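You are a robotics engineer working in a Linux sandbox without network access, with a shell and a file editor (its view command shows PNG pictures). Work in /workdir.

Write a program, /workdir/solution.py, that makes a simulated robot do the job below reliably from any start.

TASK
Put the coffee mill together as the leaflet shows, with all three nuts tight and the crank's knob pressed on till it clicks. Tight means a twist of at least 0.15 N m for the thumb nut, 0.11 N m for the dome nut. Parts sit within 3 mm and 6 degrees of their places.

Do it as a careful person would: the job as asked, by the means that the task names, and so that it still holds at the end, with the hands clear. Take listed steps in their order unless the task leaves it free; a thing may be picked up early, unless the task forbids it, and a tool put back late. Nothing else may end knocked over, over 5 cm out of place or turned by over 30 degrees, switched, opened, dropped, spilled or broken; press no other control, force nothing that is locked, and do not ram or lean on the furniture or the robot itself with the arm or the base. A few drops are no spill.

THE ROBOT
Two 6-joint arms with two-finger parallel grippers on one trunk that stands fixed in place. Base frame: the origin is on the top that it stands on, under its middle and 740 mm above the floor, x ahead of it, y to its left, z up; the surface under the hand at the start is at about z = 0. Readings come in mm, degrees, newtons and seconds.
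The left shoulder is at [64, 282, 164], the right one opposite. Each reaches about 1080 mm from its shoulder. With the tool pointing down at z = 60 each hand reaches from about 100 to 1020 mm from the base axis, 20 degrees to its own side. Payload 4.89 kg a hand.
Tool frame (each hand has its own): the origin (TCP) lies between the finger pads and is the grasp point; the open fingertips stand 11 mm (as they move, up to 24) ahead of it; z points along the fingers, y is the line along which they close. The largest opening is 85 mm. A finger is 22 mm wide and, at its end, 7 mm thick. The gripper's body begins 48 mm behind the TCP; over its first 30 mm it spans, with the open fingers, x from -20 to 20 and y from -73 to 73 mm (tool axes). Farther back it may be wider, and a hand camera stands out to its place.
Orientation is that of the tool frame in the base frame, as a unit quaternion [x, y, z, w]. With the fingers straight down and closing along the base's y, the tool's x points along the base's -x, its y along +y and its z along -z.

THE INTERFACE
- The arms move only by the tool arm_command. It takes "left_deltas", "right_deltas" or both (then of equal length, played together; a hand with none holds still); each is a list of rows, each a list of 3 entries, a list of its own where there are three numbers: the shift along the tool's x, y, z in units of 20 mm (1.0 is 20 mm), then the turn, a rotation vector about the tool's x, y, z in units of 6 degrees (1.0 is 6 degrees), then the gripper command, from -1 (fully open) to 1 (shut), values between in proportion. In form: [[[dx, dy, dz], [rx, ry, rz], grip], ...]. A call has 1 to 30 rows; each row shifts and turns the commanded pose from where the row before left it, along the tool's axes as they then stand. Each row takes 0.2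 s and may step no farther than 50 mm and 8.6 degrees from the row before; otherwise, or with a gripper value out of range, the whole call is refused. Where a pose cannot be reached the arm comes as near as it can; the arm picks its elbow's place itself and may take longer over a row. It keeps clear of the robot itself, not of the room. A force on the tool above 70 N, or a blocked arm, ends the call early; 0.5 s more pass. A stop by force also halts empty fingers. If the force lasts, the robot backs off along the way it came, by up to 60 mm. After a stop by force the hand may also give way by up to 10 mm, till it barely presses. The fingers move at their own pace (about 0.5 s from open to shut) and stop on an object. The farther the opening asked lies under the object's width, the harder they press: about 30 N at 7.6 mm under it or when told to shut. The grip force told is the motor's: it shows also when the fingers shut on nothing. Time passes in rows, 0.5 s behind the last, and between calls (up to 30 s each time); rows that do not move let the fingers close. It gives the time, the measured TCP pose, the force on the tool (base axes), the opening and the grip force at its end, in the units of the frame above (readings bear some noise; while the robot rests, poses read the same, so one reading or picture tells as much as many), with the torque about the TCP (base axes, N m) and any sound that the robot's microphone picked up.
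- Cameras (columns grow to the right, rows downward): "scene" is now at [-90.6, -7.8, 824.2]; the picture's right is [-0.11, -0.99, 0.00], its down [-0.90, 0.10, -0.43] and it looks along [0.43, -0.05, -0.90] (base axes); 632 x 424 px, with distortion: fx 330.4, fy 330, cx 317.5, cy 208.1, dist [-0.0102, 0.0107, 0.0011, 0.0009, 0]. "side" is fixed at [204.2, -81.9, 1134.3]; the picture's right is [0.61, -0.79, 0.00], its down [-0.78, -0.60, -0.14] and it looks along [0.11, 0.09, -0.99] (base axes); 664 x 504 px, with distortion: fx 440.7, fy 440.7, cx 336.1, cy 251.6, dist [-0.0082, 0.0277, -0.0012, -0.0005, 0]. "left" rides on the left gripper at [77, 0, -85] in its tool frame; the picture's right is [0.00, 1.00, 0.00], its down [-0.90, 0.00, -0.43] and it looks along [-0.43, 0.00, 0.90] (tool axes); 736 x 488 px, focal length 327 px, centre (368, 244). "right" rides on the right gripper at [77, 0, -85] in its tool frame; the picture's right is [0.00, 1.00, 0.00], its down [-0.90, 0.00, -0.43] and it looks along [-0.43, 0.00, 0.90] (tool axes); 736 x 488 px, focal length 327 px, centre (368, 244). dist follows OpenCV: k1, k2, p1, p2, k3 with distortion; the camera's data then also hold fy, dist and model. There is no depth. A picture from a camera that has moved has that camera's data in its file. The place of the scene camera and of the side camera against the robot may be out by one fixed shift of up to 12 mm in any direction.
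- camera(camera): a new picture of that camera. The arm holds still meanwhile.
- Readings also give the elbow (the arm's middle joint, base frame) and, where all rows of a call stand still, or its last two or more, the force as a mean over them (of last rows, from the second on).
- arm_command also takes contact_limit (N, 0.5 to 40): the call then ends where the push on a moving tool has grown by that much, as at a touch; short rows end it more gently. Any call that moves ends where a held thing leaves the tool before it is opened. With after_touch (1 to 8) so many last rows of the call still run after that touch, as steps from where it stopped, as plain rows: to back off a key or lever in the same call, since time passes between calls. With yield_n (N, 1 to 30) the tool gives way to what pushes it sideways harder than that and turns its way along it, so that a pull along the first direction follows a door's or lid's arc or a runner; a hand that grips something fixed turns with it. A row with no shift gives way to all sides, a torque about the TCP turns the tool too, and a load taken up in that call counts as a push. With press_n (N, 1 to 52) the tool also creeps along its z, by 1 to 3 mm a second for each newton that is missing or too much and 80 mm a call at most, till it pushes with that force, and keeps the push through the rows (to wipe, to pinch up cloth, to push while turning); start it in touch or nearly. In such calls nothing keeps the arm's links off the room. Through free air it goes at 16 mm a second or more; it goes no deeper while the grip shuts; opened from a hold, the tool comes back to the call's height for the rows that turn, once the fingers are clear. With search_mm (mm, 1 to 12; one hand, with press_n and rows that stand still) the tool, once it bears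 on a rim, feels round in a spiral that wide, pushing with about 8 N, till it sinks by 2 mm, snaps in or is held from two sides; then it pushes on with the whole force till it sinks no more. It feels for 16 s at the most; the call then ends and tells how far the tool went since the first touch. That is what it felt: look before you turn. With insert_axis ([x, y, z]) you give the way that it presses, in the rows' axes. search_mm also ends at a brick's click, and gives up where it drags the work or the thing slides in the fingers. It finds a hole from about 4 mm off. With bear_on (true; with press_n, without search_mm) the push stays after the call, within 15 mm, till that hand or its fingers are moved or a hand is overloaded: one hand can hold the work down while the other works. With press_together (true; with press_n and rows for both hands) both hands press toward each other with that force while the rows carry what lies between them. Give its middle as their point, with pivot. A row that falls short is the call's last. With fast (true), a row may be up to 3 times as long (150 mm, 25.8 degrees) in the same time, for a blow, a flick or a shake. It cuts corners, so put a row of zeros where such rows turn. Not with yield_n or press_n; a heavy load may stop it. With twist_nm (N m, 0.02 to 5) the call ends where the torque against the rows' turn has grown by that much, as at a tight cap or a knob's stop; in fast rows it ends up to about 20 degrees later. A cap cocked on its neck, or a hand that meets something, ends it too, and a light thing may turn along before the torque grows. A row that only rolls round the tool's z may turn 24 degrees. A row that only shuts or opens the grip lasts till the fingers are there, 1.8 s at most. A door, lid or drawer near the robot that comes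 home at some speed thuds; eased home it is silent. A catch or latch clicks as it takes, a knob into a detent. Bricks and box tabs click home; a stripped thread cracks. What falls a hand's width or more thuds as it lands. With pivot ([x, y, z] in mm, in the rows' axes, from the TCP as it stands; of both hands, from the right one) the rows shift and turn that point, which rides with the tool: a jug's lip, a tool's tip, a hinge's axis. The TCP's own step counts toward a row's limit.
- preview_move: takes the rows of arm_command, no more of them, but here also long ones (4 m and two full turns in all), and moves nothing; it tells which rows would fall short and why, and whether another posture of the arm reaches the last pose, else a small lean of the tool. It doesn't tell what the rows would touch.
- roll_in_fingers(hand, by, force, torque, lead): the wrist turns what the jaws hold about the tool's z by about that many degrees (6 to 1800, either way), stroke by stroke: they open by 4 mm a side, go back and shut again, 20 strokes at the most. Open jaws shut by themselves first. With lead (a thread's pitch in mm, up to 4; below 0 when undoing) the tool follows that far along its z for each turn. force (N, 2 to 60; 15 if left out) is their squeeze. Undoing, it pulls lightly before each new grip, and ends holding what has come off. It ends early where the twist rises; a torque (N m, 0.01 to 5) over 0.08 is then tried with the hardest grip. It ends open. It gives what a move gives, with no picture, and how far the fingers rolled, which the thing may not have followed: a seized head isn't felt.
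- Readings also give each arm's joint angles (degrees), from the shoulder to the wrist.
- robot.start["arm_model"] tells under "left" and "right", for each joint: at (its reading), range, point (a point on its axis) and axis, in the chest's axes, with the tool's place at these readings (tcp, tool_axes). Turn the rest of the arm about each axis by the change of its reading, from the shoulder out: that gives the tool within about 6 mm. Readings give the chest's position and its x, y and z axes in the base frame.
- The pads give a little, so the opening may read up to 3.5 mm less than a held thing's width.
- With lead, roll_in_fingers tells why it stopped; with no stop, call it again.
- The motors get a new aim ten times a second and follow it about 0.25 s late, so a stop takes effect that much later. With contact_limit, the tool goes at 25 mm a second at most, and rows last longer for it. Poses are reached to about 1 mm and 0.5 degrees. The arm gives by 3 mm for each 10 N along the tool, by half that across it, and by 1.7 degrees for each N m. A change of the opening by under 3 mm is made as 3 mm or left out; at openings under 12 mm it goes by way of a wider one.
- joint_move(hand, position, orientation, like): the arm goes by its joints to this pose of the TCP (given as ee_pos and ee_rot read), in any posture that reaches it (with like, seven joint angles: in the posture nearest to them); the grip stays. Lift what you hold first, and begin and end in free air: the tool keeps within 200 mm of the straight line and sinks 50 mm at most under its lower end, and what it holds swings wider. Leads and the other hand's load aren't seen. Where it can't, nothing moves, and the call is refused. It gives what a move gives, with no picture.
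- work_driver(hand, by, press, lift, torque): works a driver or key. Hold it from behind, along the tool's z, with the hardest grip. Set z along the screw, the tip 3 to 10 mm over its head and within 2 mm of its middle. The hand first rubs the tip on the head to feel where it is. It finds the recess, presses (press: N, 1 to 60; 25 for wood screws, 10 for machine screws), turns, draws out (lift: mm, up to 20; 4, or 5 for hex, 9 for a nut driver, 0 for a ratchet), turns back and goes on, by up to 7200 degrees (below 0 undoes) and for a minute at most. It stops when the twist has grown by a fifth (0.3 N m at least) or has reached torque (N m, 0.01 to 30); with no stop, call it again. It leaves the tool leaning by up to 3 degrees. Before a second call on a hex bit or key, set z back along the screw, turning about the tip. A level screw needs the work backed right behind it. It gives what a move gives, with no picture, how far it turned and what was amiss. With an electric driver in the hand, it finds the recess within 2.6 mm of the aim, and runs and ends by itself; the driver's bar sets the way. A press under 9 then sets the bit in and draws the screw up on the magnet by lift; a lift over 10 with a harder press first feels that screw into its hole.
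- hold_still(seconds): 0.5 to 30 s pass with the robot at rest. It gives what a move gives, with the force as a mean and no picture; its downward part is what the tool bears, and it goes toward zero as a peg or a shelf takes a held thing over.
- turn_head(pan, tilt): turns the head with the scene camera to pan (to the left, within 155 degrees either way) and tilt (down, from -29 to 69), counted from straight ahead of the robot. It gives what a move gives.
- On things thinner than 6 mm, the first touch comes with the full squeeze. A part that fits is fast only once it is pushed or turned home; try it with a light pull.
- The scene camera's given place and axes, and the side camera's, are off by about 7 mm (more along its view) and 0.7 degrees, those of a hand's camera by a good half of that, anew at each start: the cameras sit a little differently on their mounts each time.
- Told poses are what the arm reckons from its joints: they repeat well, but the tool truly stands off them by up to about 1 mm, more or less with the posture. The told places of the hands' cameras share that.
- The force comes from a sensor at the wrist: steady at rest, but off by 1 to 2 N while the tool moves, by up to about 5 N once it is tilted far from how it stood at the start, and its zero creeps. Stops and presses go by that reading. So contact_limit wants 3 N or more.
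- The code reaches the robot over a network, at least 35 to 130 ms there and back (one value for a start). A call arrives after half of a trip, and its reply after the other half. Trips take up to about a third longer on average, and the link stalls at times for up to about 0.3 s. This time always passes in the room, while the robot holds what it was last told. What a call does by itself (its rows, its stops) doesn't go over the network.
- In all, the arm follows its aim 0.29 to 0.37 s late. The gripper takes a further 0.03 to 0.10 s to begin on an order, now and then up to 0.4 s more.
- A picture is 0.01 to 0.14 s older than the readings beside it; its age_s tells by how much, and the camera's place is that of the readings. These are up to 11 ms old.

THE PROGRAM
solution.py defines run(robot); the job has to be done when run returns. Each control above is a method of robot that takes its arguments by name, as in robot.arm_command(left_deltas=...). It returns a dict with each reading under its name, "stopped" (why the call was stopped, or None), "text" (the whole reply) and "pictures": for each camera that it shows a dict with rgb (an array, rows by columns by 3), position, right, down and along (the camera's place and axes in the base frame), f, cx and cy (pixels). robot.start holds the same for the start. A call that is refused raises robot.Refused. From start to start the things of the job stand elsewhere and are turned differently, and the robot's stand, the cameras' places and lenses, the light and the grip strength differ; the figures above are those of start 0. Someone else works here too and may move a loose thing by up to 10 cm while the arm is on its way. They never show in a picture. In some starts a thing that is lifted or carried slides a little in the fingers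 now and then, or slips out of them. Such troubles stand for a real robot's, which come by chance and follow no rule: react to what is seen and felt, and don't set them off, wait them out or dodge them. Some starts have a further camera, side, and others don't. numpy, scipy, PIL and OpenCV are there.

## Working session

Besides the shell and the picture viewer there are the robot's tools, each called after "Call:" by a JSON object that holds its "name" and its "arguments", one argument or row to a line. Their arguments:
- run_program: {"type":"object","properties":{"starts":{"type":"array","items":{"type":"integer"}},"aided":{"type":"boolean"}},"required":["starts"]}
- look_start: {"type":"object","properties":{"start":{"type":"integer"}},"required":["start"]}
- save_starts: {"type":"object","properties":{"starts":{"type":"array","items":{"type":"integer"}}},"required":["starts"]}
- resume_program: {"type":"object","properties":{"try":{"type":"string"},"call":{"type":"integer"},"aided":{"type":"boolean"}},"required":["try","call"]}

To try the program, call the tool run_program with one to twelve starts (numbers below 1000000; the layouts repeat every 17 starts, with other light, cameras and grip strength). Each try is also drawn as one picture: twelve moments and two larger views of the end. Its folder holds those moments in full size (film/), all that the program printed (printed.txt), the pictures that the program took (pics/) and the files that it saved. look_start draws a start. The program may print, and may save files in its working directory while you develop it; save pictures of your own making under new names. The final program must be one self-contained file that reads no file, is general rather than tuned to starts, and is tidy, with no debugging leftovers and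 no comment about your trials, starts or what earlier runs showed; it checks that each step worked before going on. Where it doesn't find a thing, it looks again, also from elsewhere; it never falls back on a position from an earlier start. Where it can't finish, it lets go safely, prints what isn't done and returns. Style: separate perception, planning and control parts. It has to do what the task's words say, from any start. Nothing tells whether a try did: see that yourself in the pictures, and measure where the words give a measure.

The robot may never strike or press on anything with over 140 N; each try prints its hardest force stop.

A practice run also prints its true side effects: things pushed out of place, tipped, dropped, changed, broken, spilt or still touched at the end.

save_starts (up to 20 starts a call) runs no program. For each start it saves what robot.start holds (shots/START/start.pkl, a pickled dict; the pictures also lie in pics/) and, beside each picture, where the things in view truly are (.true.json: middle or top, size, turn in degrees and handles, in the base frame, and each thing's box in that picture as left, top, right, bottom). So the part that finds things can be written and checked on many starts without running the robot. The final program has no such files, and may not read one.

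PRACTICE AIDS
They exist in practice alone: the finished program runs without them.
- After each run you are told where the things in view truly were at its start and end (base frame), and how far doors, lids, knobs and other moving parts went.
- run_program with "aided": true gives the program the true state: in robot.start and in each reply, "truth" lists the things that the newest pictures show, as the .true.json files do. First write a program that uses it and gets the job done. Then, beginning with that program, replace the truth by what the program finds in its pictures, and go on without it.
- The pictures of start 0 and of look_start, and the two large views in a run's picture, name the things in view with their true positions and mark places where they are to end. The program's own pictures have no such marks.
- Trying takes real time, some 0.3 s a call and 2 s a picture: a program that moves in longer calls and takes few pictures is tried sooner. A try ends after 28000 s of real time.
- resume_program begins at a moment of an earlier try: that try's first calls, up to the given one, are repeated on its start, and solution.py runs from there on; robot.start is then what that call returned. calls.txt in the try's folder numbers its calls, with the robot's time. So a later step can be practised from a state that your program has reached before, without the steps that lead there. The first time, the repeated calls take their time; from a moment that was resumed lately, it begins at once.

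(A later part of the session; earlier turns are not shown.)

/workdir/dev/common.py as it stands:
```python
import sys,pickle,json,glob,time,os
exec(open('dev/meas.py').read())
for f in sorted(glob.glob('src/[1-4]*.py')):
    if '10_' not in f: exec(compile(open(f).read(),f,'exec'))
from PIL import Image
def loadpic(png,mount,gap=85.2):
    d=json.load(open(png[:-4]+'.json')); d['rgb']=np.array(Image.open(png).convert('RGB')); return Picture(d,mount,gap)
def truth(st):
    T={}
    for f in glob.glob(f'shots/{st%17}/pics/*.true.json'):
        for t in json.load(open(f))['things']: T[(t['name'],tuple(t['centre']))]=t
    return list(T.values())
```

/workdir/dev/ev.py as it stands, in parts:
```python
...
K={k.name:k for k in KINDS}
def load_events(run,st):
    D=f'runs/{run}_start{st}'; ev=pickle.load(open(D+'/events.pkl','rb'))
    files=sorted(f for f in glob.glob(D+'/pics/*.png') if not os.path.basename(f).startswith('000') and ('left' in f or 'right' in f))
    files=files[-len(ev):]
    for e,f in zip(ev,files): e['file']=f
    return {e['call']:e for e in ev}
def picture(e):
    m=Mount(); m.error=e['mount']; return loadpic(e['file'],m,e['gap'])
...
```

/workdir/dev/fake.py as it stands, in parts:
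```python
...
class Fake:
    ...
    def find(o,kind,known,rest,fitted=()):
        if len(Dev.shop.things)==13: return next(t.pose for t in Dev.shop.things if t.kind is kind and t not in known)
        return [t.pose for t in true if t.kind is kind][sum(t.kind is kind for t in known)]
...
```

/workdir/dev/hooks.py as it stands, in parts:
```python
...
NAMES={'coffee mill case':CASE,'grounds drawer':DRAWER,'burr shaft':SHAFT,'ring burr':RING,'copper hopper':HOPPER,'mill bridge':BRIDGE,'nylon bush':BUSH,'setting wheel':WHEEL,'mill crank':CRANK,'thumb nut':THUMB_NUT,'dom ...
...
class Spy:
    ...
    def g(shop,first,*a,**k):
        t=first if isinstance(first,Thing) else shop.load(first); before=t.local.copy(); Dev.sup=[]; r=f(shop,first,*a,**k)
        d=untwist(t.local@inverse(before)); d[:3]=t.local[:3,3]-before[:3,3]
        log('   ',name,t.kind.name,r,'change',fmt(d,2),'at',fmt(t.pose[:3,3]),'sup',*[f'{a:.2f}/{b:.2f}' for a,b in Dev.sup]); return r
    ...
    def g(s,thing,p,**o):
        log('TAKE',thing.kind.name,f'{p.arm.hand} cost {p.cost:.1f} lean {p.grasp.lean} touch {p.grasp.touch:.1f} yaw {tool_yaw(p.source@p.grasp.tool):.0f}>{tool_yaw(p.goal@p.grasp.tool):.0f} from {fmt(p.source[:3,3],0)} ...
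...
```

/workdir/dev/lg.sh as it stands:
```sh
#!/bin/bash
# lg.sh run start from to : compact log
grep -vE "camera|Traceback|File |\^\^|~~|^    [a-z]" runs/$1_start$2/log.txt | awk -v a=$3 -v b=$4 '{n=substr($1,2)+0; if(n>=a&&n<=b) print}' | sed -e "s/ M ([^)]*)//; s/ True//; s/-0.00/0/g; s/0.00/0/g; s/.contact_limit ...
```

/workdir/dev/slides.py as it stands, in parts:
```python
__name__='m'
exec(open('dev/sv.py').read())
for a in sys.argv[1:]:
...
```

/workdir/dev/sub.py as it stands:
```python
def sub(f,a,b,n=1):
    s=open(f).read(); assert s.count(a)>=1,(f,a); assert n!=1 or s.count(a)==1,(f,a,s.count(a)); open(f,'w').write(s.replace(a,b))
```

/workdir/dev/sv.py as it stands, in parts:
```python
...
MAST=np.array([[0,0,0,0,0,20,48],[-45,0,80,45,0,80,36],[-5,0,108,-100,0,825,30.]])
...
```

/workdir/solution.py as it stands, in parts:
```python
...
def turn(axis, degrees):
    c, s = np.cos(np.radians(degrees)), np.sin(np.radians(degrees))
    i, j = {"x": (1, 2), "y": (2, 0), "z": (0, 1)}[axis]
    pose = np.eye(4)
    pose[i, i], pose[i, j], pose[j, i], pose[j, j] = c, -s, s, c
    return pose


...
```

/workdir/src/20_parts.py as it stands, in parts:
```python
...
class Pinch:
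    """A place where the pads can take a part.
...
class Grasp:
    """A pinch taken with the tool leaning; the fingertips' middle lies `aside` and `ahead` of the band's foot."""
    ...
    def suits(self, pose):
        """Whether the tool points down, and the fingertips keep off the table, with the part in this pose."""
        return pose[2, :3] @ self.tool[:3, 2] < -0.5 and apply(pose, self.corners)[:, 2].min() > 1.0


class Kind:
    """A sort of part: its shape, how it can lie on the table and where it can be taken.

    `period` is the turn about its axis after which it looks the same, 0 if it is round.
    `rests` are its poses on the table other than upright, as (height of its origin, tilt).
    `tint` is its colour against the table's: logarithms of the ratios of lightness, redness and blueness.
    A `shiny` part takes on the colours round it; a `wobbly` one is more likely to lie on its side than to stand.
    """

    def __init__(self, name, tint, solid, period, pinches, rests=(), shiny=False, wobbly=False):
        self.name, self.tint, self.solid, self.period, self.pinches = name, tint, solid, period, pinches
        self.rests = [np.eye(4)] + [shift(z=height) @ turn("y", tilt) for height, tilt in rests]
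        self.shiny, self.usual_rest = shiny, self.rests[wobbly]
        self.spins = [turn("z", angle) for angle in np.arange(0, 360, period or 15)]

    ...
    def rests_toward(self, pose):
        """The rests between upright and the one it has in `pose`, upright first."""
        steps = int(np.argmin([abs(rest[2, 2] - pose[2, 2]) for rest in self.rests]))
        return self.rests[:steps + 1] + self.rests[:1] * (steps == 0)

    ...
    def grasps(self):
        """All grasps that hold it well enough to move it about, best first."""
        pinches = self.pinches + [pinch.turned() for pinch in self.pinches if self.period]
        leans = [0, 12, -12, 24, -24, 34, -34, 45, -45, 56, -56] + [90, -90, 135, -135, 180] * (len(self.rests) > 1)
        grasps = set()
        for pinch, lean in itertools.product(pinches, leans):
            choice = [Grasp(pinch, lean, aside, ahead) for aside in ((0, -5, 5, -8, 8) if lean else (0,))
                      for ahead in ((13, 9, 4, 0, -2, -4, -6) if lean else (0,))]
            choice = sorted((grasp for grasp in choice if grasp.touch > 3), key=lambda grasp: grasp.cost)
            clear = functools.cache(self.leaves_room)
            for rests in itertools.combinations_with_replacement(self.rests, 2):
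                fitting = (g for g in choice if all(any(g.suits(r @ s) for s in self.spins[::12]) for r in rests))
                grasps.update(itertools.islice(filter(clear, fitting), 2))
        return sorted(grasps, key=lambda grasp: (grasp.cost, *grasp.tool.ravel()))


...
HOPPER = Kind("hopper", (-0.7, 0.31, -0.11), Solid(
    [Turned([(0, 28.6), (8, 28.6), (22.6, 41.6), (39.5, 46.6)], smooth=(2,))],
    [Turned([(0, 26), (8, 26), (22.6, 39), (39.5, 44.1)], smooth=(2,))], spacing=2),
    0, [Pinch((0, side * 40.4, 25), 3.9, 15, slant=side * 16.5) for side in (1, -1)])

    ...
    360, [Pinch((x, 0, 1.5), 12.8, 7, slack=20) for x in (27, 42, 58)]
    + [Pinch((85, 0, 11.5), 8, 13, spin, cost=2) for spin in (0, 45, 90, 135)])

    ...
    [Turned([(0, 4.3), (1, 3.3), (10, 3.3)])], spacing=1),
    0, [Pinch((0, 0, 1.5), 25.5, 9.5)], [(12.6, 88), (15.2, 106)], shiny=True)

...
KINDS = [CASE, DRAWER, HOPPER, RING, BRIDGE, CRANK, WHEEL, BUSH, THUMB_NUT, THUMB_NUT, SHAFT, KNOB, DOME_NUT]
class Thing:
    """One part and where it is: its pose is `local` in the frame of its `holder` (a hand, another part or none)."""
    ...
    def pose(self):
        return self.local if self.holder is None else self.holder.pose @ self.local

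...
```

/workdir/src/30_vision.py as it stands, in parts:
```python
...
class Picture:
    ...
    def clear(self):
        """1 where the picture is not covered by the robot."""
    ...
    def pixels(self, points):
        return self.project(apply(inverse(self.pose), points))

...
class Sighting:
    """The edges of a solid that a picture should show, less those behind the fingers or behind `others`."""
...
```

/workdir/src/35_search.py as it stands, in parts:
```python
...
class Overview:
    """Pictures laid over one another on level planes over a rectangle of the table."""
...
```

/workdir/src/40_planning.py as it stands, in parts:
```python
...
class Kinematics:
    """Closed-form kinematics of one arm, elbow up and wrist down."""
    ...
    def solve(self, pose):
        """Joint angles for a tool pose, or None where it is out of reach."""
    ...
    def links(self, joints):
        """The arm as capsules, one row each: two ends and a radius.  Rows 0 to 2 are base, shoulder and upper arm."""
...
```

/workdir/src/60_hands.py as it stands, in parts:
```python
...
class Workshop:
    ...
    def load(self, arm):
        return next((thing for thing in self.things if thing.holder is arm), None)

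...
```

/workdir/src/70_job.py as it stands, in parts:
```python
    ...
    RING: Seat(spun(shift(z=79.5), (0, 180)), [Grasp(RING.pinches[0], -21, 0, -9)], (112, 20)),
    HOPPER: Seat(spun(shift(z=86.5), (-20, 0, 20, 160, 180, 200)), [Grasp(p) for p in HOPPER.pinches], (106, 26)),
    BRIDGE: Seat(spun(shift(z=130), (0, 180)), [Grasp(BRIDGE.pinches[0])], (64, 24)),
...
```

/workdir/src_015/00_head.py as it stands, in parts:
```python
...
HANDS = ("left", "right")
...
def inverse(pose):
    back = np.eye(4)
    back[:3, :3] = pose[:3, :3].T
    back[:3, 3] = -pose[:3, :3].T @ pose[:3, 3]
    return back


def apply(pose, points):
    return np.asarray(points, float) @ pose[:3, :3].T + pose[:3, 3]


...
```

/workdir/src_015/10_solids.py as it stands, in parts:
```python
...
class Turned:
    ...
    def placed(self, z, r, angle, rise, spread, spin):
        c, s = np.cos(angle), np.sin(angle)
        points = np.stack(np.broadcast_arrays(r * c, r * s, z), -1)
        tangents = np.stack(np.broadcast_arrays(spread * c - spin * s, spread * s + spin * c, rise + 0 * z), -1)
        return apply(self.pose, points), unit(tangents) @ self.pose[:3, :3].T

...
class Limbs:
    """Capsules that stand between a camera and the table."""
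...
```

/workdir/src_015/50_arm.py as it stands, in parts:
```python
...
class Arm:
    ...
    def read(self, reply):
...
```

Call:
{"name": "run_program", "arguments": {
  "starts": [100,101,102,103],
  "aided": true
}}

```text
start 100: the program ran to its end; ended at 747 s after 311 calls; force stops 0; side effects: mill bridge was dropped, not set down; mill shaft was dropped, not set down; mill hopper was dropped, not set down; mill burr was dropped, not set down; picture: runs/016_start100/film.png
truly, at the start (base frame, mm): coffee mill case middle [265.0, -157.0, 74.0], turned -94.0 degrees; grounds drawer middle [241.0, 191.0, 23.0], turned -91.0 degrees; burr shaft middle [115.0, -9.0, 58.0], turned -10.0 degrees; ring burr middle [275.0, 22.0, 10.0], turned 119.0 degrees; copper hopper middle [395.0, -310.0, 20.0], turned -165.0 degrees; mill bridge middle [374.0, 365.0, 5.0], turned 15.0 degrees; nylon bush middle [117.0, 146.0, 5.0], turned -52.0 degrees; setting wheel middle [183.0, 27.0, 4.0], turned -63.0 degrees; mill crank middle [223.0, 356.0, 13.0], turned -47.0 degrees; thumb nut middle [349.0, 92.0, 7.0], turned 28.0 degrees; thumb nut middle [398.0, 104.0, 7.0], turned -143.0 degrees; dome nut middle [64.0, -215.0, 10.0], turned 87.0 degrees; crank knob middle [233.0, -396.0, 15.0], turned -8.0 degrees; mill leaflet middle [572.0, 11.0, 133.0], turned -87.0 degrees; tap leaflet middle [384.0, -720.0, 133.0], turned -90.0 degrees
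truly, at the end (base frame, mm): coffee mill case middle [264.0, -157.0, 74.0], turned -94.0 degrees; grounds drawer middle [187.0, 148.0, 23.0], turned -88.0 degrees; burr shaft middle [380.0, 176.0, 58.0], turned 42.0 degrees; ring burr middle [357.0, -159.0, 10.0], turned -141.0 degrees; copper hopper middle [460.0, -291.0, 20.0], turned -173.0 degrees; mill bridge middle [425.0, 329.0, 5.0], turned 0.0 degrees; nylon bush middle [285.0, 27.0, 5.0], turned -68.0 degrees; setting wheel middle [454.0, -58.0, 4.0], turned -54.0 degrees; mill crank middle [475.0, 426.0, 11.0], turned 0.0 degrees; thumb nut middle [338.0, 8.0, 7.0], turned 9.0 degrees; thumb nut middle [355.0, 100.0, 7.0], turned -128.0 degrees; dome nut middle [280.0, -32.0, 10.0], turned 85.0 degrees; crank knob middle [467.0, -164.0, 15.0], turned 164.0 degrees; spacer sleeve middle [395.0, 535.0, 22.0], turned 90.0 degrees; espresso coffee pod middle [295.0, 483.0, 22.0], turned -64.0 degrees; espresso coffee pod middle [295.0, 565.0, 22.0], turned -81.0 degrees
The coffee mill is put together.
t 747.0 calls 311 cpu 208

start 101: the program ran to its end; ended at 1268 s after 511 calls; force stops 0; side effects: mill burr was dropped, not set down; mill shaft was dropped, not set down; mill hopper was dropped, not set down; picture: runs/016_start101/film.png
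truly, at the start (base frame, mm): coffee mill case middle [259.0, -27.0, 74.0], turned 84.0 degrees; grounds drawer middle [224.0, 290.0, 23.0], turned 104.0 degrees; burr shaft middle [456.0, 1.0, 58.0], turned -65.0 degrees; ring burr middle [282.0, -216.0, 10.0], turned 75.0 degrees; copper hopper middle [409.0, -165.0, 20.0], turned 159.0 degrees; mill bridge middle [368.0, 13.0, 5.0], turned -98.0 degrees; nylon bush middle [136.0, 71.0, 5.0], turned -170.0 degrees; setting wheel middle [280.0, -404.0, 4.0], turned -128.0 degrees; mill crank middle [311.0, 117.0, 13.0], turned 83.0 degrees; thumb nut middle [281.0, -139.0, 7.0], turned -90.0 degrees; thumb nut middle [381.0, 254.0, 7.0], turned -75.0 degrees; dome nut middle [180.0, -235.0, 10.0], turned 85.0 degrees; crank knob middle [517.0, -347.0, 15.0], turned 46.0 degrees; mill leaflet middle [622.0, 21.0, 133.0], turned -89.0 degrees; tap leaflet middle [434.0, -770.0, 133.0], turned -90.0 degrees
truly, at the end (base frame, mm): coffee mill case middle [259.0, -27.0, 74.0], turned 84.0 degrees; grounds drawer middle [508.0, 381.0, 23.0], turned 30.0 degrees; burr shaft middle [424.0, 34.0, 58.0], turned -57.0 degrees; ring burr middle [331.0, -274.0, 10.0], turned 165.0 degrees; copper hopper middle [371.0, 4.0, 30.0], turned -112.0 degrees; mill bridge middle [366.0, 13.0, 5.0], turned -100.0 degrees; nylon bush middle [397.0, 277.0, 5.0], turned -136.0 degrees; setting wheel middle [331.0, -411.0, 4.0], turned 120.0 degrees; mill crank middle [281.0, 184.0, 13.0], turned 92.0 degrees; thumb nut middle [249.0, -249.0, 7.0], turned 93.0 degrees; thumb nut middle [339.0, 178.0, 7.0], turned -53.0 degrees; dome nut middle [405.0, -350.0, 10.0], turned 125.0 degrees; crank knob middle [430.0, -275.0, 21.0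], turned 126.0 degrees; spacer sleeve middle [445.0, 485.0, 22.0], turned 90.0 degrees; espresso coffee pod middle [345.0, 433.0, 22.0], turned -64.0 degrees; espresso coffee pod middle [345.0, 515.0, 22.0], turned -81.0 degrees
The coffee mill is put together.
t 1268.2 calls 511 cpu 350

start 102: the program ran to its end; ended at 1073 s after 446 calls; force stops 0; side effects: mill drawer was dropped, not set down; mill hopper was dropped, not set down; mill bridge was dropped, not set down; picture: runs/016_start102/film.png
truly, at the start (base frame, mm): coffee mill case middle [254.0, 8.0, 74.0], turned -93.0 degrees; grounds drawer middle [187.0, 174.0, 23.0], turned 173.0 degrees; burr shaft middle [227.0, -297.0, 58.0], turned -33.0 degrees; ring burr middle [193.0, -399.0, 10.0], turned -124.0 degrees; copper hopper middle [200.0, -177.0, 20.0], turned -120.0 degrees; mill bridge middle [290.0, 375.0, 5.0], turned -177.0 degrees; nylon bush middle [190.0, 358.0, 5.0], turned 119.0 degrees; setting wheel middle [355.0, -335.0, 4.0], turned -175.0 degrees; mill crank middle [131.0, 1.0, 13.0], turned 87.0 degrees; thumb nut middle [365.0, 263.0, 7.0], turned -144.0 degrees; thumb nut middle [314.0, 159.0, 7.0], turned -19.0 degrees; dome nut middle [369.0, -246.0, 10.0], turned 171.0 degrees; crank knob middle [324.0, -187.0, 15.0], turned 84.0 degrees; mill leaflet middle [561.0, 9.0, 133.0], turned -93.0 degrees
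truly, at the end (base frame, mm): coffee mill case middle [254.0, 8.0, 74.0], turned -93.0 degrees; grounds drawer middle [508.0, 423.0, 23.0], turned -154.0 degrees; burr shaft middle [347.0, -394.0, 58.0], turned -25.0 degrees; ring burr middle [381.0, -100.0, 10.0], turned 146.0 degrees; copper hopper middle [364.0, -244.0, 20.0], turned 172.0 degrees; mill bridge middle [386.0, 299.0, 5.0], turned 119.0 degrees; nylon bush middle [314.0, 243.0, 5.0], turned 125.0 degrees; setting wheel middle [350.0, -247.0, 4.0], turned -132.0 degrees; mill crank middle [356.0, 197.0, 13.0], turned 83.0 degrees; thumb nut middle [370.0, 272.0, 7.0], turned 133.0 degrees; thumb nut middle [288.0, 135.0, 7.0], turned -21.0 degrees; dome nut middle [380.0, 76.0, 10.0], turned -80.0 degrees; crank knob middle [300.0, -107.0, 15.0], turned 114.0 degrees; spacer sleeve middle [395.0, 535.0, 22.0], turned 90.0 degrees; espresso coffee pod middle [295.0, 483.0, 22.0], turned -64.0 degrees; espresso coffee pod middle [295.0, 565.0, 22.0], turned -81.0 degrees
The coffee mill is put together.
t 1073.4 calls 446 cpu 305

start 103: the program ran to its end; ended at 901 s after 372 calls; force stops 0; side effects: mill bridge was dropped, not set down; mill crank was dropped, not set down; mill shaft was dropped, not set down; mill drawer was dropped, not set down; picture: runs/016_start103/film.png
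truly, at the start (base frame, mm): coffee mill case middle [333.0, -72.0, 74.0], turned -97.0 degrees; grounds drawer middle [374.0, 89.0, 23.0], turned 87.0 degrees; burr shaft middle [329.0, -273.0, 58.0], turned 61.0 degrees; ring burr middle [150.0, 50.0, 10.0], turned 44.0 degrees; copper hopper middle [524.0, -351.0, 20.0], turned -133.0 degrees; mill bridge middle [252.0, 116.0, 5.0], turned -85.0 degrees; nylon bush middle [451.0, -13.0, 5.0], turned 54.0 degrees; setting wheel middle [208.0, -305.0, 4.0], turned -131.0 degrees; mill crank middle [125.0, 178.0, 13.0], turned -52.0 degrees; thumb nut middle [439.0, 193.0, 7.0], turned 86.0 degrees; thumb nut middle [304.0, 254.0, 7.0], turned -147.0 degrees; dome nut middle [219.0, -198.0, 10.0], turned -88.0 degrees; crank knob middle [322.0, -354.0, 15.0], turned -60.0 degrees; mill leaflet middle [623.0, -27.0, 133.0], turned -88.0 degrees; espresso coffee pod middle [345.0, 433.0, 22.0], turned -64.0 degrees; spacer sleeve middle [445.0, 485.0, 22.0], turned 90.0 degrees
truly, at the end (base frame, mm): 
The coffee mill is put together.
t 901.0 calls 372 cpu 235
```

```bash
cd /workdir; for s in 100 101 102 103; do echo == $s; grep -E "DROP|ERECT|Error|GIVE|LIE|FOUND" runs/016_start$s/log.txt | sed 's/belief //; s/  */ /g' | cut -c1-170; done
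```

```text
== 100
[43 141s] DROP TROUBLE dome nut the dome nut is no longer in its place (64 -215 10) tilt 0 truth (152 -216 10) tilt 0
[54 165s] LIE dome nut up 1.00 sup 0.70 n 217
[54 165s] REFOUND dome nut (153 -215 10) tilt 0 truth (152 -216 10) tilt 0
[63 183s] DROP thumb nut h 213 lean 0
[73 204s] LIE thumb nut up 1.00 sup 0.81 n 305
[73 204s] DROPPED thumb nut (338 9 7) tilt 0 truth (338 8 7) tilt 0
[81 220s] DROP ring burr h 164 lean 40
[91 243s] LIE ring burr up -1.00 sup 0.48 n 484
[91 243s] DROPPED ring burr (357 -158 10) tilt 180 truth (357 -159 10) tilt 180
[91 243s] DROP TROUBLE ring burr no hand can get at the ring burr (357 -158 10) tilt 180 truth (357 -159 10) tilt 180
[101 276s] DROP knob h 157 lean 0
[111 300s] LIE knob up 0.18 sup 0.55 n 363
[111 300s] DROPPED knob (468 -165 15) tilt 79 truth (467 -164 15) tilt 78
[111 300s] DROP TROUBLE knob no hand can get at the knob (468 -165 15) tilt 79 truth (467 -164 15) tilt 78
[120 329s] DROP dome nut h 183 lean 0
[131 353s] LIE dome nut up 1.00 sup 0.79 n 219
[131 353s] DROPPED dome nut (280 -32 10) tilt 0 truth (280 -32 10) tilt 0
[140 369s] DROP thumb nut h 118 lean 40
[150 390s] LIE thumb nut up -0.00 sup 0.53 n 380
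[150 390s] DROPPED thumb nut (369 96 12) tilt 90 truth (369 96 11) tilt 90
[165 421s] LIE thumb nut up 1.00 sup 0.83 n 305
[165 421s] ERECTED thumb nut (355 100 7) tilt 0 truth (355 100 7) tilt 0
[174 445s] DROP bush h 101 lean 0
[184 466s] LIE bush up 1.00 sup 0.83 n 377
[184 466s] DROPPED bush (285 27 4) tilt 0 truth (285 27 5) tilt 0
[192 482s] DROP setting wheel h 201 lean -40
[202 500s] LIE setting wheel up 1.00 sup 0.70 n 346
[202 500s] DROPPED setting wheel (454 -59 4) tilt 0 truth (454 -58 4) tilt 0
[211 520s] DROP burr shaft h 163 lean 25
[221 542s] LIE burr shaft up -0.12 sup 0.51 n 616
[221 542s] DROPPED burr shaft (147 -18 10) tilt 97 truth (147 -18 10) tilt 96
[235 572s] LIE burr shaft up -0.12 sup 0.62 n 594
[249 606s] LIE burr shaft up 1.00 sup 0.71 n 679
[249 606s] ERECTED burr shaft (381 175 58) tilt 0 truth (380 176 58) tilt 0
[258 624s] DROP bridge h 114 lean 0
[264 635s] DROPPED bridge (424 329 4) tilt 0 truth (425 329 5) tilt 0
[272 657s] DROP crank h 131 lean -40
[278 667s] DROPPED crank (473 419 13) tilt 0 truth (475 426 11) tilt 90
[287 687s] DROP hopper h 140 lean 40
[295 706s] DROPPED hopper (460 -291 20) tilt 0 truth (460 -291 20) tilt 0
[303 724s] DROP drawer h 97 lean 0
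[310 741s] DROPPED drawer (187 148 22) tilt 0 truth (187 148 23) tilt 0
== 101
[49 156s] DROP dome nut h 216 lean 40
[60 182s] LIE dome nut up 1.00 sup 0.77 n 219
[60 182s] DROPPED dome nut (230 -279 10) tilt 0 truth (230 -279 10) tilt 0
[68 200s] DROP thumb nut h 184 lean 0
[78 221s] LIE thumb nut up 1.00 sup 0.77 n 308
[78 221s] DROPPED thumb nut (339 179 7) tilt 0 truth (339 178 7) tilt 0
[87 239s] DROP ring burr h 165 lean 40
[98 263s] LIE ring burr up -1.00 sup 0.51 n 567
[98 263s] DROPPED ring burr (193 -381 10) tilt 180 truth (194 -380 10) tilt 180
[112 298s] LIE ring burr up -0.00 sup 0.78 n 570
[127 332s] LIE ring burr up 1.00 sup 0.79 n 712
[127 332s] ERECTED ring burr (331 -275 10) tilt 0 truth (331 -275 10) tilt 0
[135 354s] DROP knob h 99 lean 0
[145 375s] LIE knob up 0.18 sup 0.50 n 320
[145 375s] DROPPED knob (386 -223 15) tilt 80 truth (385 -223 15) tilt 78
[160 407s] LIE knob up 1.00 sup 0.61 n 363
[160 407s] ERECTED knob (431 -275 21) tilt 0 truth (430 -275 21) tilt 0
[168 426s] DROP dome nut h 149 lean 0
[178 449s] LIE dome nut up 0.03 sup 0.67 n 217
[178 449s] DROPPED dome nut (425 -416 13) tilt 88 truth (425 -416 12) tilt 87
[191 481s] LIE dome nut up 0.03 sup 0.56 n 297
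[205 514s] LIE dome nut up 1.00 sup 0.81 n 218
[205 514s] ERECTED dome nut (405 -350 10) tilt 0 truth (405 -350 10) tilt 0
[214 533s] DROP thumb nut h 133 lean 25
[224 555s] LIE thumb nut up -1.00 sup 0.76 n 455
[224 555s] DROPPED thumb nut (250 -249 7) tilt 180 truth (249 -249 7) tilt 180
[296 739s] DROP TROUBLE thumb nut no hand can bring the thumb nut to its place (250 -249 7) tilt 180 truth (249 -249 7) tilt 180
[305 759s] DROP bush h 126 lean -40
[318 796s] LIE bush up 1.00 sup 0.84 n 379
[318 796s] DROPPED bush (397 277 4) tilt 0 truth (397 277 5) tilt 180
[327 816s] DROP setting wheel h 168 lean 0
[337 836s] LIE setting wheel up 1.00 sup 0.72 n 346
[337 836s] DROPPED setting wheel (331 -411 4) tilt 0 truth (331 -411 4) tilt 180
[345 856s] DROP burr shaft h 194 lean 0
[355 880s] LIE burr shaft up 1.00 sup 0.65 n 670
[355 880s] DROPPED burr shaft (423 34 58) tilt 0 truth (423 33 58) tilt 0
[355 880s] DROP no plan bridge
[364 898s] DROP crank h 96 lean 0
[370 908s] DROPPED crank (281 186 13) tilt 0 truth (281 184 13) tilt 0
[378 926s] DROP hopper h 168 lean 25
[437 1066s] DROP TROUBLE hopper the hopper is nowhere to be seen (405 -148 19) tilt 0 truth (371 4 30) tilt 174
[495 1216s] NOT FOUND hopper
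[504 1250s] DROP drawer h 93 lean 0
[510 1262s] DROPPED drawer (507 382 22) tilt 0 truth (508 381 23) tilt 0
== 102
[49 148s] DROP dome nut h 168 lean 0
[59 170s] LIE dome nut up 0.03 sup 0.43 n 354
[59 170s] DROPPED dome nut (381 -189 13) tilt 88 truth (380 -188 12) tilt 90
[74 209s] LIE dome nut up 1.00 sup 0.70 n 217
[74 209s] ERECTED dome nut (381 -248 10) tilt 0 truth (381 -249 10) tilt 0
[83 228s] DROP thumb nut h 131 lean 0
[93 248s] LIE thumb nut up -1.00 sup 0.78 n 452
[93 248s] DROPPED thumb nut (370 273 7) tilt 180 truth (370 272 7) tilt 180
[165 414s] DROP TROUBLE thumb nut no hand can bring the thumb nut to its place (370 273 7) tilt 180 truth (370 272 7) tilt 180
[171 427s] DROP TROUBLE ring burr the right arm has no clear way to [ 459. -405. 170.] (193 -398 10) tilt 0 truth (193 -398 10) tilt 0
[184 463s] DROP knob h 144 lean 40
[194 484s] LIE knob up 0.18 sup 0.56 n 387
[194 484s] DROPPED knob (429 -152 15) tilt 79 truth (428 -151 15) tilt 80
[209 515s] LIE knob up 1.00 sup 0.53 n 365
[209 515s] ERECTED knob (331 -175 21) tilt 0 truth (330 -174 21) tilt 0
[217 530s] DROP dome nut h 102 lean 25
[227 554s] LIE dome nut up 0.03 sup 0.47 n 280
[227 554s] DROPPED dome nut (357 -142 13) tilt 88 truth (357 -141 12) tilt 89
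[242 587s] LIE dome nut up 1.00 sup 0.53 n 216
[242 587s] ERECTED dome nut (381 75 10) tilt 0 truth (380 76 10) tilt 0
[251 605s] DROP thumb nut h 205 lean 0
[262 629s] LIE thumb nut up 1.00 sup 0.62 n 307
[262 629s] DROPPED thumb nut (289 134 7) tilt 0 truth (288 135 7) tilt 0
[271 646s] DROP bush h 124 lean 0
[281 669s] LIE bush up 1.00 sup 0.90 n 377
[281 669s] DROPPED bush (315 242 4) tilt 0 truth (314 243 5) tilt 0
[290 689s] DROP setting wheel h 173 lean 25
[300 710s] LIE setting wheel up 1.00 sup 0.72 n 348
[300 710s] DROPPED setting wheel (350 -247 4) tilt 0 truth (350 -247 4) tilt 0
[308 728s] DROP burr shaft h 92 lean 0
[318 749s] LIE burr shaft up 1.00 sup 0.68 n 676
[318 749s] DROPPED burr shaft (347 -393 58) tilt 0 truth (347 -394 58) tilt 0
[328 776s] DROP bridge h 195 lean 0
[338 807s] DROPPED bridge (386 299 5) tilt 0 truth (386 299 5) tilt 0
[346 827s] DROP crank h 99 lean 25
[352 837s] DROPPED crank (357 196 13) tilt 0 truth (356 197 13) tilt 0
[360 855s] DROP hopper h 158 lean 25
[423 1000s] DROP TROUBLE hopper the hopper is nowhere to be seen (230 -173 19) tilt 0 truth (364 -244 20) tilt 180
[430 1026s] REFOUND hopper (344 -245 20) tilt 0 truth (364 -244 20) tilt 180
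[439 1057s] DROP drawer h 173 lean 0
[445 1066s] DROPPED drawer (509 423 22) tilt 0 truth (508 423 23) tilt 0
== 103
[49 151s] DROP dome nut h 110 lean 25
[60 172s] LIE dome nut up -0.28 sup 0.43 n 293
[60 172s] DROPPED dome nut (311 -238 12) tilt 106 truth (311 -239 12) tilt 141
[75 209s] LIE dome nut up 1.00 sup 0.54 n 217
[75 209s] ERECTED dome nut (407 -290 10) tilt 0 truth (411 -288 10) tilt 180
[84 228s] DROP thumb nut h 112 lean 0
[94 248s] LIE thumb nut up 1.00 sup 0.81 n 305
[94 248s] DROPPED thumb nut (363 230 7) tilt 0 truth (363 230 7) tilt 0
[103 269s] DROP ring burr h 92 lean -40
[114 291s] LIE ring burr up 1.00 sup 0.79 n 715
[114 291s] DROPPED ring burr (521 -203 10) tilt 0 truth (521 -203 10) tilt 0
[122 310s] DROP knob h 213 lean 40
[132 332s] LIE knob up 0.18 sup 0.60 n 381
[132 332s] DROPPED knob (306 -350 15) tilt 79 truth (306 -350 15) tilt 79
[145 360s] LIE knob up 0.18 sup 0.51 n 379
[158 390s] LIE knob up 1.00 sup 0.58 n 369
[158 390s] ERECTED knob (357 -350 21) tilt 0 truth (357 -350 21) tilt 0
[166 406s] DROP dome nut h 219 lean 0
[176 429s] LIE dome nut up 0.03 sup 0.48 n 213
[176 429s] DROPPED dome nut (423 -308 13) tilt 88 truth (422 -310 10) tilt 180
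[190 462s] LIE dome nut up 0.03 sup 0.48 n 214
[194 482s] DROP TROUBLE dome nut the dome nut is no longer in its place (431 -209 13) tilt 88 truth (430 -205 10) tilt 180
[207 509s] LIE dome nut up 1.00 sup 0.44 n 214
[207 509s] REFOUND dome nut (299 -147 10) tilt 0 truth (430 -205 10) tilt 180
[216 527s] DROP thumb nut h 131 lean 0
[227 554s] LIE thumb nut up 1.00 sup 0.76 n 309
[227 554s] DROPPED thumb nut (396 230 7) tilt 0 truth (396 230 7) tilt 0
[236 572s] DROP bush h 143 lean -40
[246 597s] LIE bush up 1.00 sup 0.83 n 379
[246 597s] DROPPED bush (490 -41 4) tilt 0 truth (490 -42 5) tilt 0
[255 616s] DROP setting wheel h 219 lean -25
[265 639s] LIE setting wheel up 1.00 sup 0.72 n 348
[265 639s] DROPPED setting wheel (379 -206 4) tilt 0 truth (380 -206 4) tilt 180
[273 656s] DROP burr shaft h 140 lean 25
[283 680s] LIE burr shaft up -0.12 sup 0.33 n 503
[283 680s] DROPPED burr shaft (337 -196 10) tilt 97 truth unseen
[297 720s] LIE burr shaft up -0.12 sup 0.65 n 597
[311 754s] LIE burr shaft up 1.00 sup 0.72 n 670
[311 754s] ERECTED burr shaft (306 -250 58) tilt 0 truth unseen
[320 773s] DROP bridge h 142 lean 0
[326 787s] DROPPED bridge (176 136 5) tilt 0 truth unseen
[335 813s] DROP crank h 150 lean 0
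[341 823s] DROPPED crank (324 195 13) tilt 0 truth unseen
[349 842s] DROP hopper h 110 lean 0
[357 863s] DROPPED hopper (422 -260 20) tilt 0 truth unseen
[365 882s] DROP drawer h 211 lean 0
[371 892s] DROPPED drawer (369 74 22) tilt 0 truth unseen
```

```bash
cd /workdir && grep -c "left the tool" runs/016_*/log.txt; grep -h TROUBLE runs/016_*/log.txt | grep -v DROP; dev/lg.sh 016 103 190 208 150 | grep -v "spot [a-ce-z]\|spot dr"; COLS=3 python3 dev/ev.py 016:103:59 016:103:74 016:103:175 016:103:194 016:103:206 016:103:282
```

```text
runs/016_start100/log.txt:0
runs/016_start101/log.txt:0
runs/016_start102/log.txt:0
runs/016_start103/log.txt:0
[190 462s]     LIE dome nut up 0.03 sup 0.48 n 214
[190 462s] TAKE dome nut left cost 8.7 lean 56 touch 9.5 yaw -164>-60 from (441 -206 13) to (401 -193 13) cpu 154
[191 473s] r 16  pos (420.9 -459.5 380.2) F (-0.4 0.5 -0.7) gap 85.3
[192 480s] l 30  pos (430.5 -203.8 121.2) F (-2.0 -0.3 0.4) gap 43.7
[193 482s] l 5  pos (426.1 -211.9 75.3) F (-2.0 0.1 1.0) gap 43.7
[194 482s]     spot dome nut False change (0 0 0 0 0 0) at (441.1 -206.4 12.6) sup 0.25/1.00
[194 482s] DROP TROUBLE dome nut the dome nut is no longer in its place belief (431 -209 13) tilt 88 truth (430 -205 10) tilt 180
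[195 484s] l 1  pos (426.0 -211.5 95.4) F (-1.6 0.0 0.2) gap 43.7
[196 486s] l 8  pos (389.9 -267.1 233.5) F (-1.4 -0.9 0.2) gap 85.3
[197 487s] hold r 0 {'seconds': 0.7} pos (420.9 -459.5 380.2) F (-0.2 0.5 -0.7) gap 85.3
[198 489s] l 7  pos (391.0 -266.5 229.9) F (-1.1 -0.5 0.3) gap 85.3
[200 492s] l 9  pos (501.1 -206.7 229.3) F (-1.3 -0.8 0.3) gap 85.3
[202 496s] l 9  pos (390.8 -146.6 229.4) F (-1.3 -0.6 0.3) gap 85.3
[203 496s]     FIND dome nut (305 -138 13) yaw -97 up 0.0 (0.73) next 0.56 18
[204 502s] l 10  pos (304.0 -148.7 159.8) F (-0.6 -0.4 0.5) gap 85.3
[206 509s] l 29  pos (303.6 -148.6 159.7) F (-0.7 -0.7 0.4) gap 85.3
[207 509s]     LIE dome nut up 1.00 sup 0.44 n 214
[207 509s] REFOUND dome nut belief (299 -147 10) tilt 0 truth (430 -205 10) tilt 180
[207 509s] TAKE thumb nut left cost 1.8 lean 0 touch 11.0 yaw 30>30 from (438 192 0) to (430 200 0) cpu 163
[208 513s] l 1  pos (303.7 -148.4 186.7) F (-0.4 -0.6 0.1) gap 85.3Traceback (most recent call last):
  File "/workdir/dev/ev.py", line 28, in <module>
    run,st,c=a.split(':')[:3]; e=load_events(run,st)[int(c)]; p=picture(e)
                                 ~~~~~~~~~~~~~~~~~~~^^^^^^^^
KeyError: 59
```

View /workdir/v/e.png

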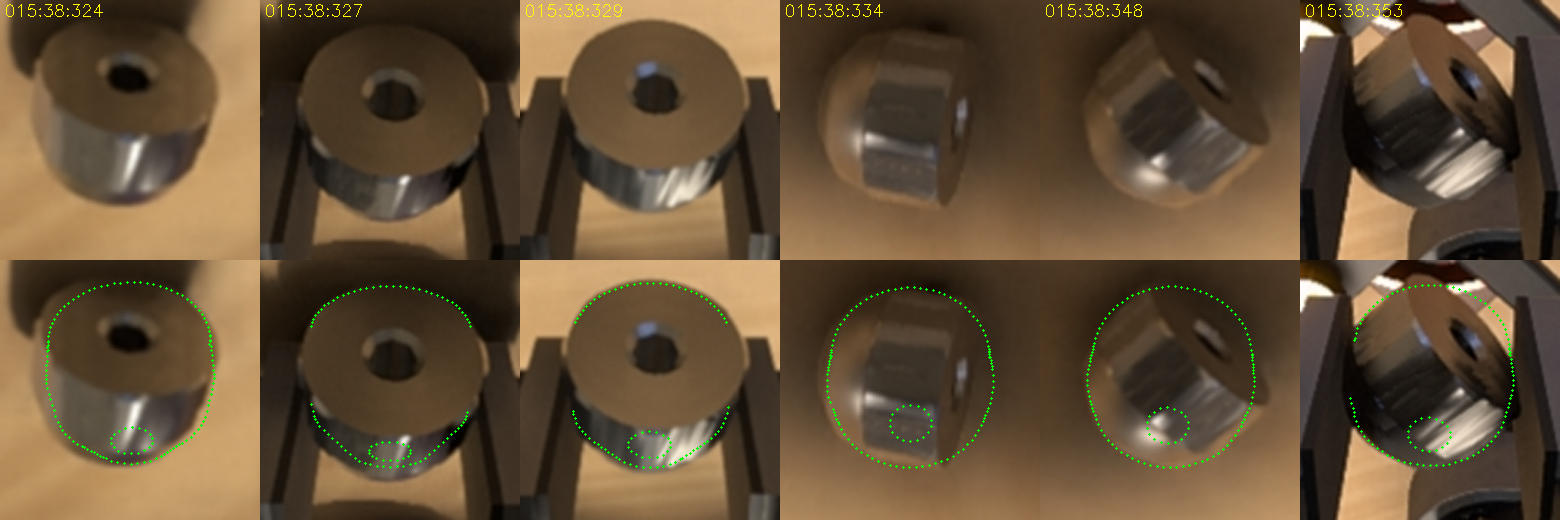

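```bash
cd /workdir && python3 - <<'E'
exec(open('dev/sub.py').read())
sub('dev/ev.py',"    return {e['call']:e for e in ev}","    return Near({e['call']:e for e in ev})")
sub('dev/ev.py',"def load_events","class Near(dict):\n    def __missing__(s,k): return s[min(s,key=lambda c:abs(c-k))]\ndef load_events")
E
COLS=3 python3 dev/ev.py 016:103:60 016:103:75 016:103:176 016:103:202 016:103:207 016:103:283 && python3 -c "
from PIL import Image; im=Image.open('v/e.png'); im.resize((1650,int(im.height*1650/im.width))).save('v/e.png')"
```

```text
(no output)
```

View /workdir/v/e.png

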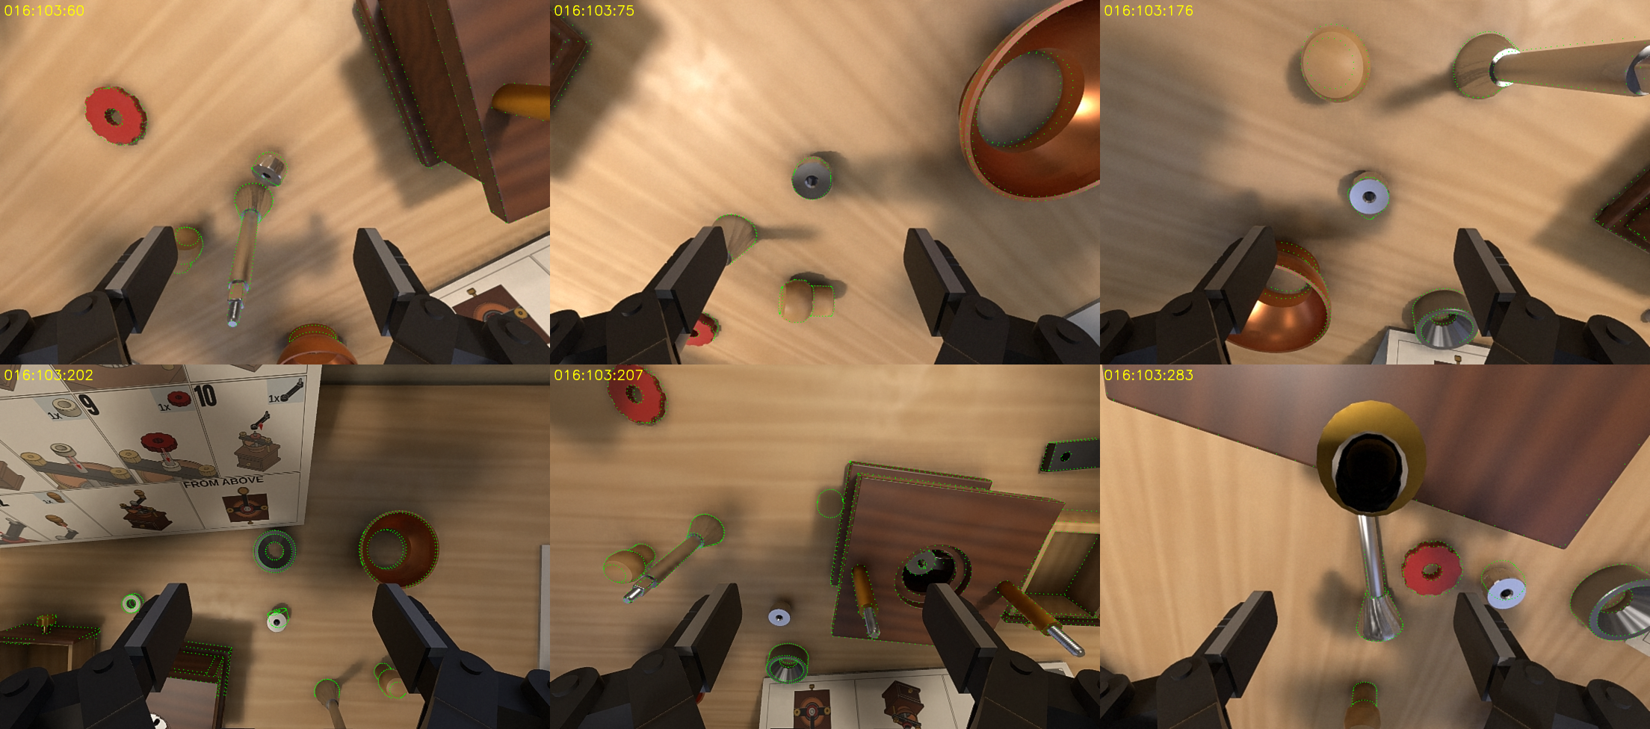

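```bash
cd /workdir && cat > dev/refind.py <<'E'
# refind.py kindprefix run:start:firstcall:n  -> redo Overview.find on n pictures from a call on; crops of best candidates
__name__='m'
exec(open('dev/sv.py').read())
def limbs_for(e,st):
    start=pickle.load(open(f'shots/{int(st)%17}/start.pkl','rb')); caps=[MAST]
    for h,tool in zip(HANDS,e['tools']):
        k=Kinematics(start,h); q=k.solve(tool)
        if q is not None: caps.append(k.links(q)[:6 if h==e['hand'] else None])
    return Limbs(np.vstack(caps))
def setup(prefix,a):
    run,st,c,n=a.split(':'); ev=load_events(run,st); E=[e for k,e in ev.items() if k>=int(c)][:int(n)]; P=[]
    for e in E: p=picture(e); p.limbs=limbs_for(e,st); P.append(p)
    kind=[k for k in KINDS if k.name.startswith(prefix)][0]; items=placed(E[0],'before'); tool=np.mean([p.tool[:2,3] for p in P],0)
    me=min((Q for k,Q,h in items if k is kind),key=lambda Q:np.linalg.norm(Q[:2,3]-tool)); known=[Thing(k,Q) for k,Q,h in items if Q is not me and h not in HANDS]
    T=[t for e in E for t in e['truth'] or [] if NAMES.get(t['name']) is kind]; T=min(T,key=lambda t:np.linalg.norm(me[:2,3]-t['centre'][:2])) if T else None
    return kind,P,me,known,T
if sys.argv[0].endswith('refind.py'):
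    W=[]; _w=Overview.weigh
    def weigh(o,*a): r=_w(o,*a); W.append(r); return r
    Overview.weigh=weigh; rows=[]
    for a in sys.argv[2:]:
        kind,P,me,known,T=setup(sys.argv[1],a); W.clear(); c=me[:2,3]; t0=time.time()
        r=Overview(P,c-170,c+170).find(kind,known,kind.rests_toward(me)[-1]); print(a,'truth',T and (T['centre'],T['tilt']),'t %.1f'%(time.time()-t0)); shown=[]
        for s,Q in sorted(W,key=lambda w:-w[0]):
            mid=apply(Q,kind.solid.middle)
            if len(shown)<3 and all(np.linalg.norm(mid-m)>15 for m in shown):
                shown.append(mid); print('  %.2f'%s,mid.round(),'tilt %.0f'%np.degrees(np.arccos(np.clip(Q[2,2],-1,1))),'<' if Q is r else ''); tiles=[]
                for p in P[:3]:
                    c0=p.pixels(mid); R=int(2.2*kind.solid.radius*p.focal/max(50,apply(inverse(p.pose),mid)[2])); im=cv2.resize(cv2.getRectSubPix(p.rgb,(2*R,2*R),tuple(map(float,c0))),(170,170),interpolation=cv2.INTER_CUBIC)
                    for q in p.pixels(apply(Q,Sighting(p,kind.solid,Q,[(t.kind.solid,t.pose) for t in known]).points))[::2]: cv2.circle(im,tuple(np.round((q-c0+R)*85/R).astype(int)),1,(0,255,0),-1)
                    tiles.append(im)
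                rows.append(np.hstack(tiles))
        rows+=[rows[0]*0]*(-len(rows)%3)
    Image.fromarray(np.vstack([np.hstack(rows[i:i+3]) for i in range(0,len(rows),3)])).save('v/e.png')
E
python3 dev/refind.py dome 016:103:197:3
```

```text
016:103:197:3 truth ([430.0, -205.0, 10.0], 180) t 7.3
  0.73 [ 304. -148.   13.] tilt 88 <
  0.56 [ 334. -152.   13.] tilt 88 
  0.45 [ 429. -206.   13.] tilt 88 
```

View /workdir/v/e.png

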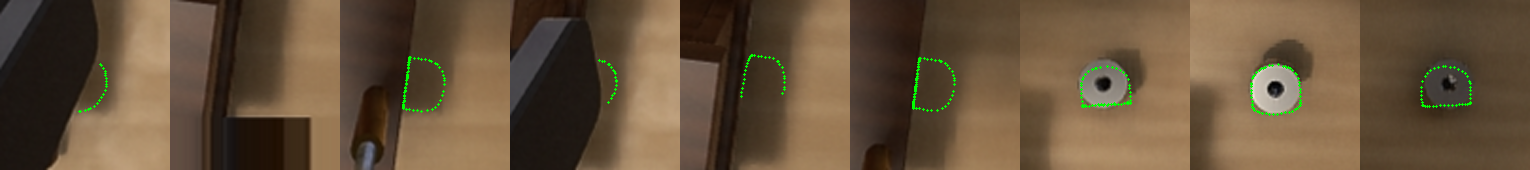

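```bash
cd /workdir && python3 - <<'E'
exec(open('dev/sub.py').read())
f='src/20_parts.py'
sub(f,'''    `rests` are its poses on the table other than upright, as (height of its origin, tilt).
''','''    `rests` are its poses on the table other than upright, as (height of its origin, tilt about the axis `tips`).
''')
sub(f,'''rests=(), shiny=False, wobbly=False):''','''rests=(), tips="y", shiny=False, wobbly=False):''')
sub(f,'''turn("y", tilt) for height, tilt in rests]''','''turn(tips, tilt) for height, tilt in rests]''')
sub(f,'''        steps = int(np.argmin([abs(rest[2, 2] - pose[2, 2]) for rest in self.rests]))
''','''        up = slice(0 if self.period else 2, 3)
        steps = int(np.argmin([np.linalg.norm(rest[2, up] - pose[2, up]) for rest in self.rests]))
''')
sub(f,'''        leans = [0, 12, -12, 24, -24, 34, -34, 45, -45, 56, -56] + [90, -90, 135, -135, 180] * (len(self.rests) > 1)
        grasps = set()
        for pinch, lean in itertools.product(pinches, leans):
            choice = [Grasp(pinch, lean, aside, ahead) for aside in ((0, -5, 5, -8, 8) if lean else (0,))
                      for ahead in ((13, 9, 4, 0, -2, -4, -6) if lean else (0,))]
''','''        leans = [12, 24, 34, 45, 56] + [70, 90, 110, 128, 135, 156] * (len(self.rests) > 1)
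        grasps = set()
        for pinch, lean in itertools.product(pinches, [0, 180, *leans, *np.negative(leans)]):
            choice = [Grasp(pinch, lean, aside, ahead) for aside in ((0, -5, 5, -8, 8) if lean else (0,))
                      for ahead in ((13, 9, 6.5, 4, 2.5, 0, -2, -4, -6) if lean else (0,))]
''')
sub(f,'''[(12.6, 88), (15.2, 106)]''','''[(12.6, 88), (15.2, 106), (19, 141), (20, 180)]''')
sub(f,'''    0, [Pinch((0, side * 40.4, 25), 3.9, 15, slant=side * 16.5) for side in (1, -1)])''',
'''    0, [Pinch((0, side * 40.4, 25), 3.9, 15, slant=side * 16.5) for side in (1, -1)] + [Pinch((0, 0, 0), 57.2, 8)],
    [(24.8, 60), (34.8, 75), (39.5, 180)])''')
sub(f,'''for spin in (0, 45, 90, 135)])''','''for spin in (0, 45, 90, 135)], [(12, 90), (12, -90)], "x")''')
sub('src/70_job.py','[Grasp(p) for p in HOPPER.pinches], (106, 26))','[Grasp(pinch) for pinch in HOPPER.pinches[:2]], (106, 26))')
E
./build.sh dev/hooks.py dev/exp7.py; cat > dev/g_list.py <<'E'
import time,collections
exec(open('solution.py').read())
for k in dict.fromkeys(KINDS):
    t=time.time(); G=k.grasps; out=[]
    for i,j in itertools.combinations_with_replacement(range(len(k.rests)),2):
        ok=[g for g in G if all(any(g.suits(r@s) for s in k.spins[::12]) for r in (k.rests[i],k.rests[j]))]
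        out.append(f'{i}{j}:{len(ok)}'+(f'/{max(g.touch for g in ok):.0f}' if ok else ''))
    print(k.name,len(G),'%.1fs'%(time.time()-t),*out)
E
python3 dev/g_list.py
```

```text
2415 solution.py
case 36 4.9s 00:36/14
drawer 204 2.7s 00:204/23
hopper 76 1.7s 00:42/15 01:40/15 02:32/15 03:0 11:56/15 12:48/15 13:0 22:54/15 23:6/8 33:18/8
ring burr 61 0.3s 00:21/16 01:12/16 02:0 11:46/16 12:8/13 22:14/13
bridge 66 0.5s 00:66/8
crank 294 2.8s 00:230/13 01:20/13 02:24/13 11:54/13 12:0 22:54/13
setting wheel 41 0.2s 00:9/6 01:2/4 11:34/6
bush 43 0.2s 00:11/8 01:0 11:32/8
thumb nut 73 0.2s 00:25/11 01:10/7 02:0 11:44/11 12:2/4 22:16/9
burr shaft 89 0.6s 00:45/24 01:16/17 11:60/18
knob 53 0.3s 00:21/15 01:16/15 02:0 11:36/15 12:8/15 22:20/15
dome nut 70 0.3s 00:15/10 01:4/5 02:0 03:0 04:0 11:40/10 12:28/10 13:20/10 14:8/10 22:40/10 23:32/10 24:20/10 33:38/10 34:26/10 44:27/10
```

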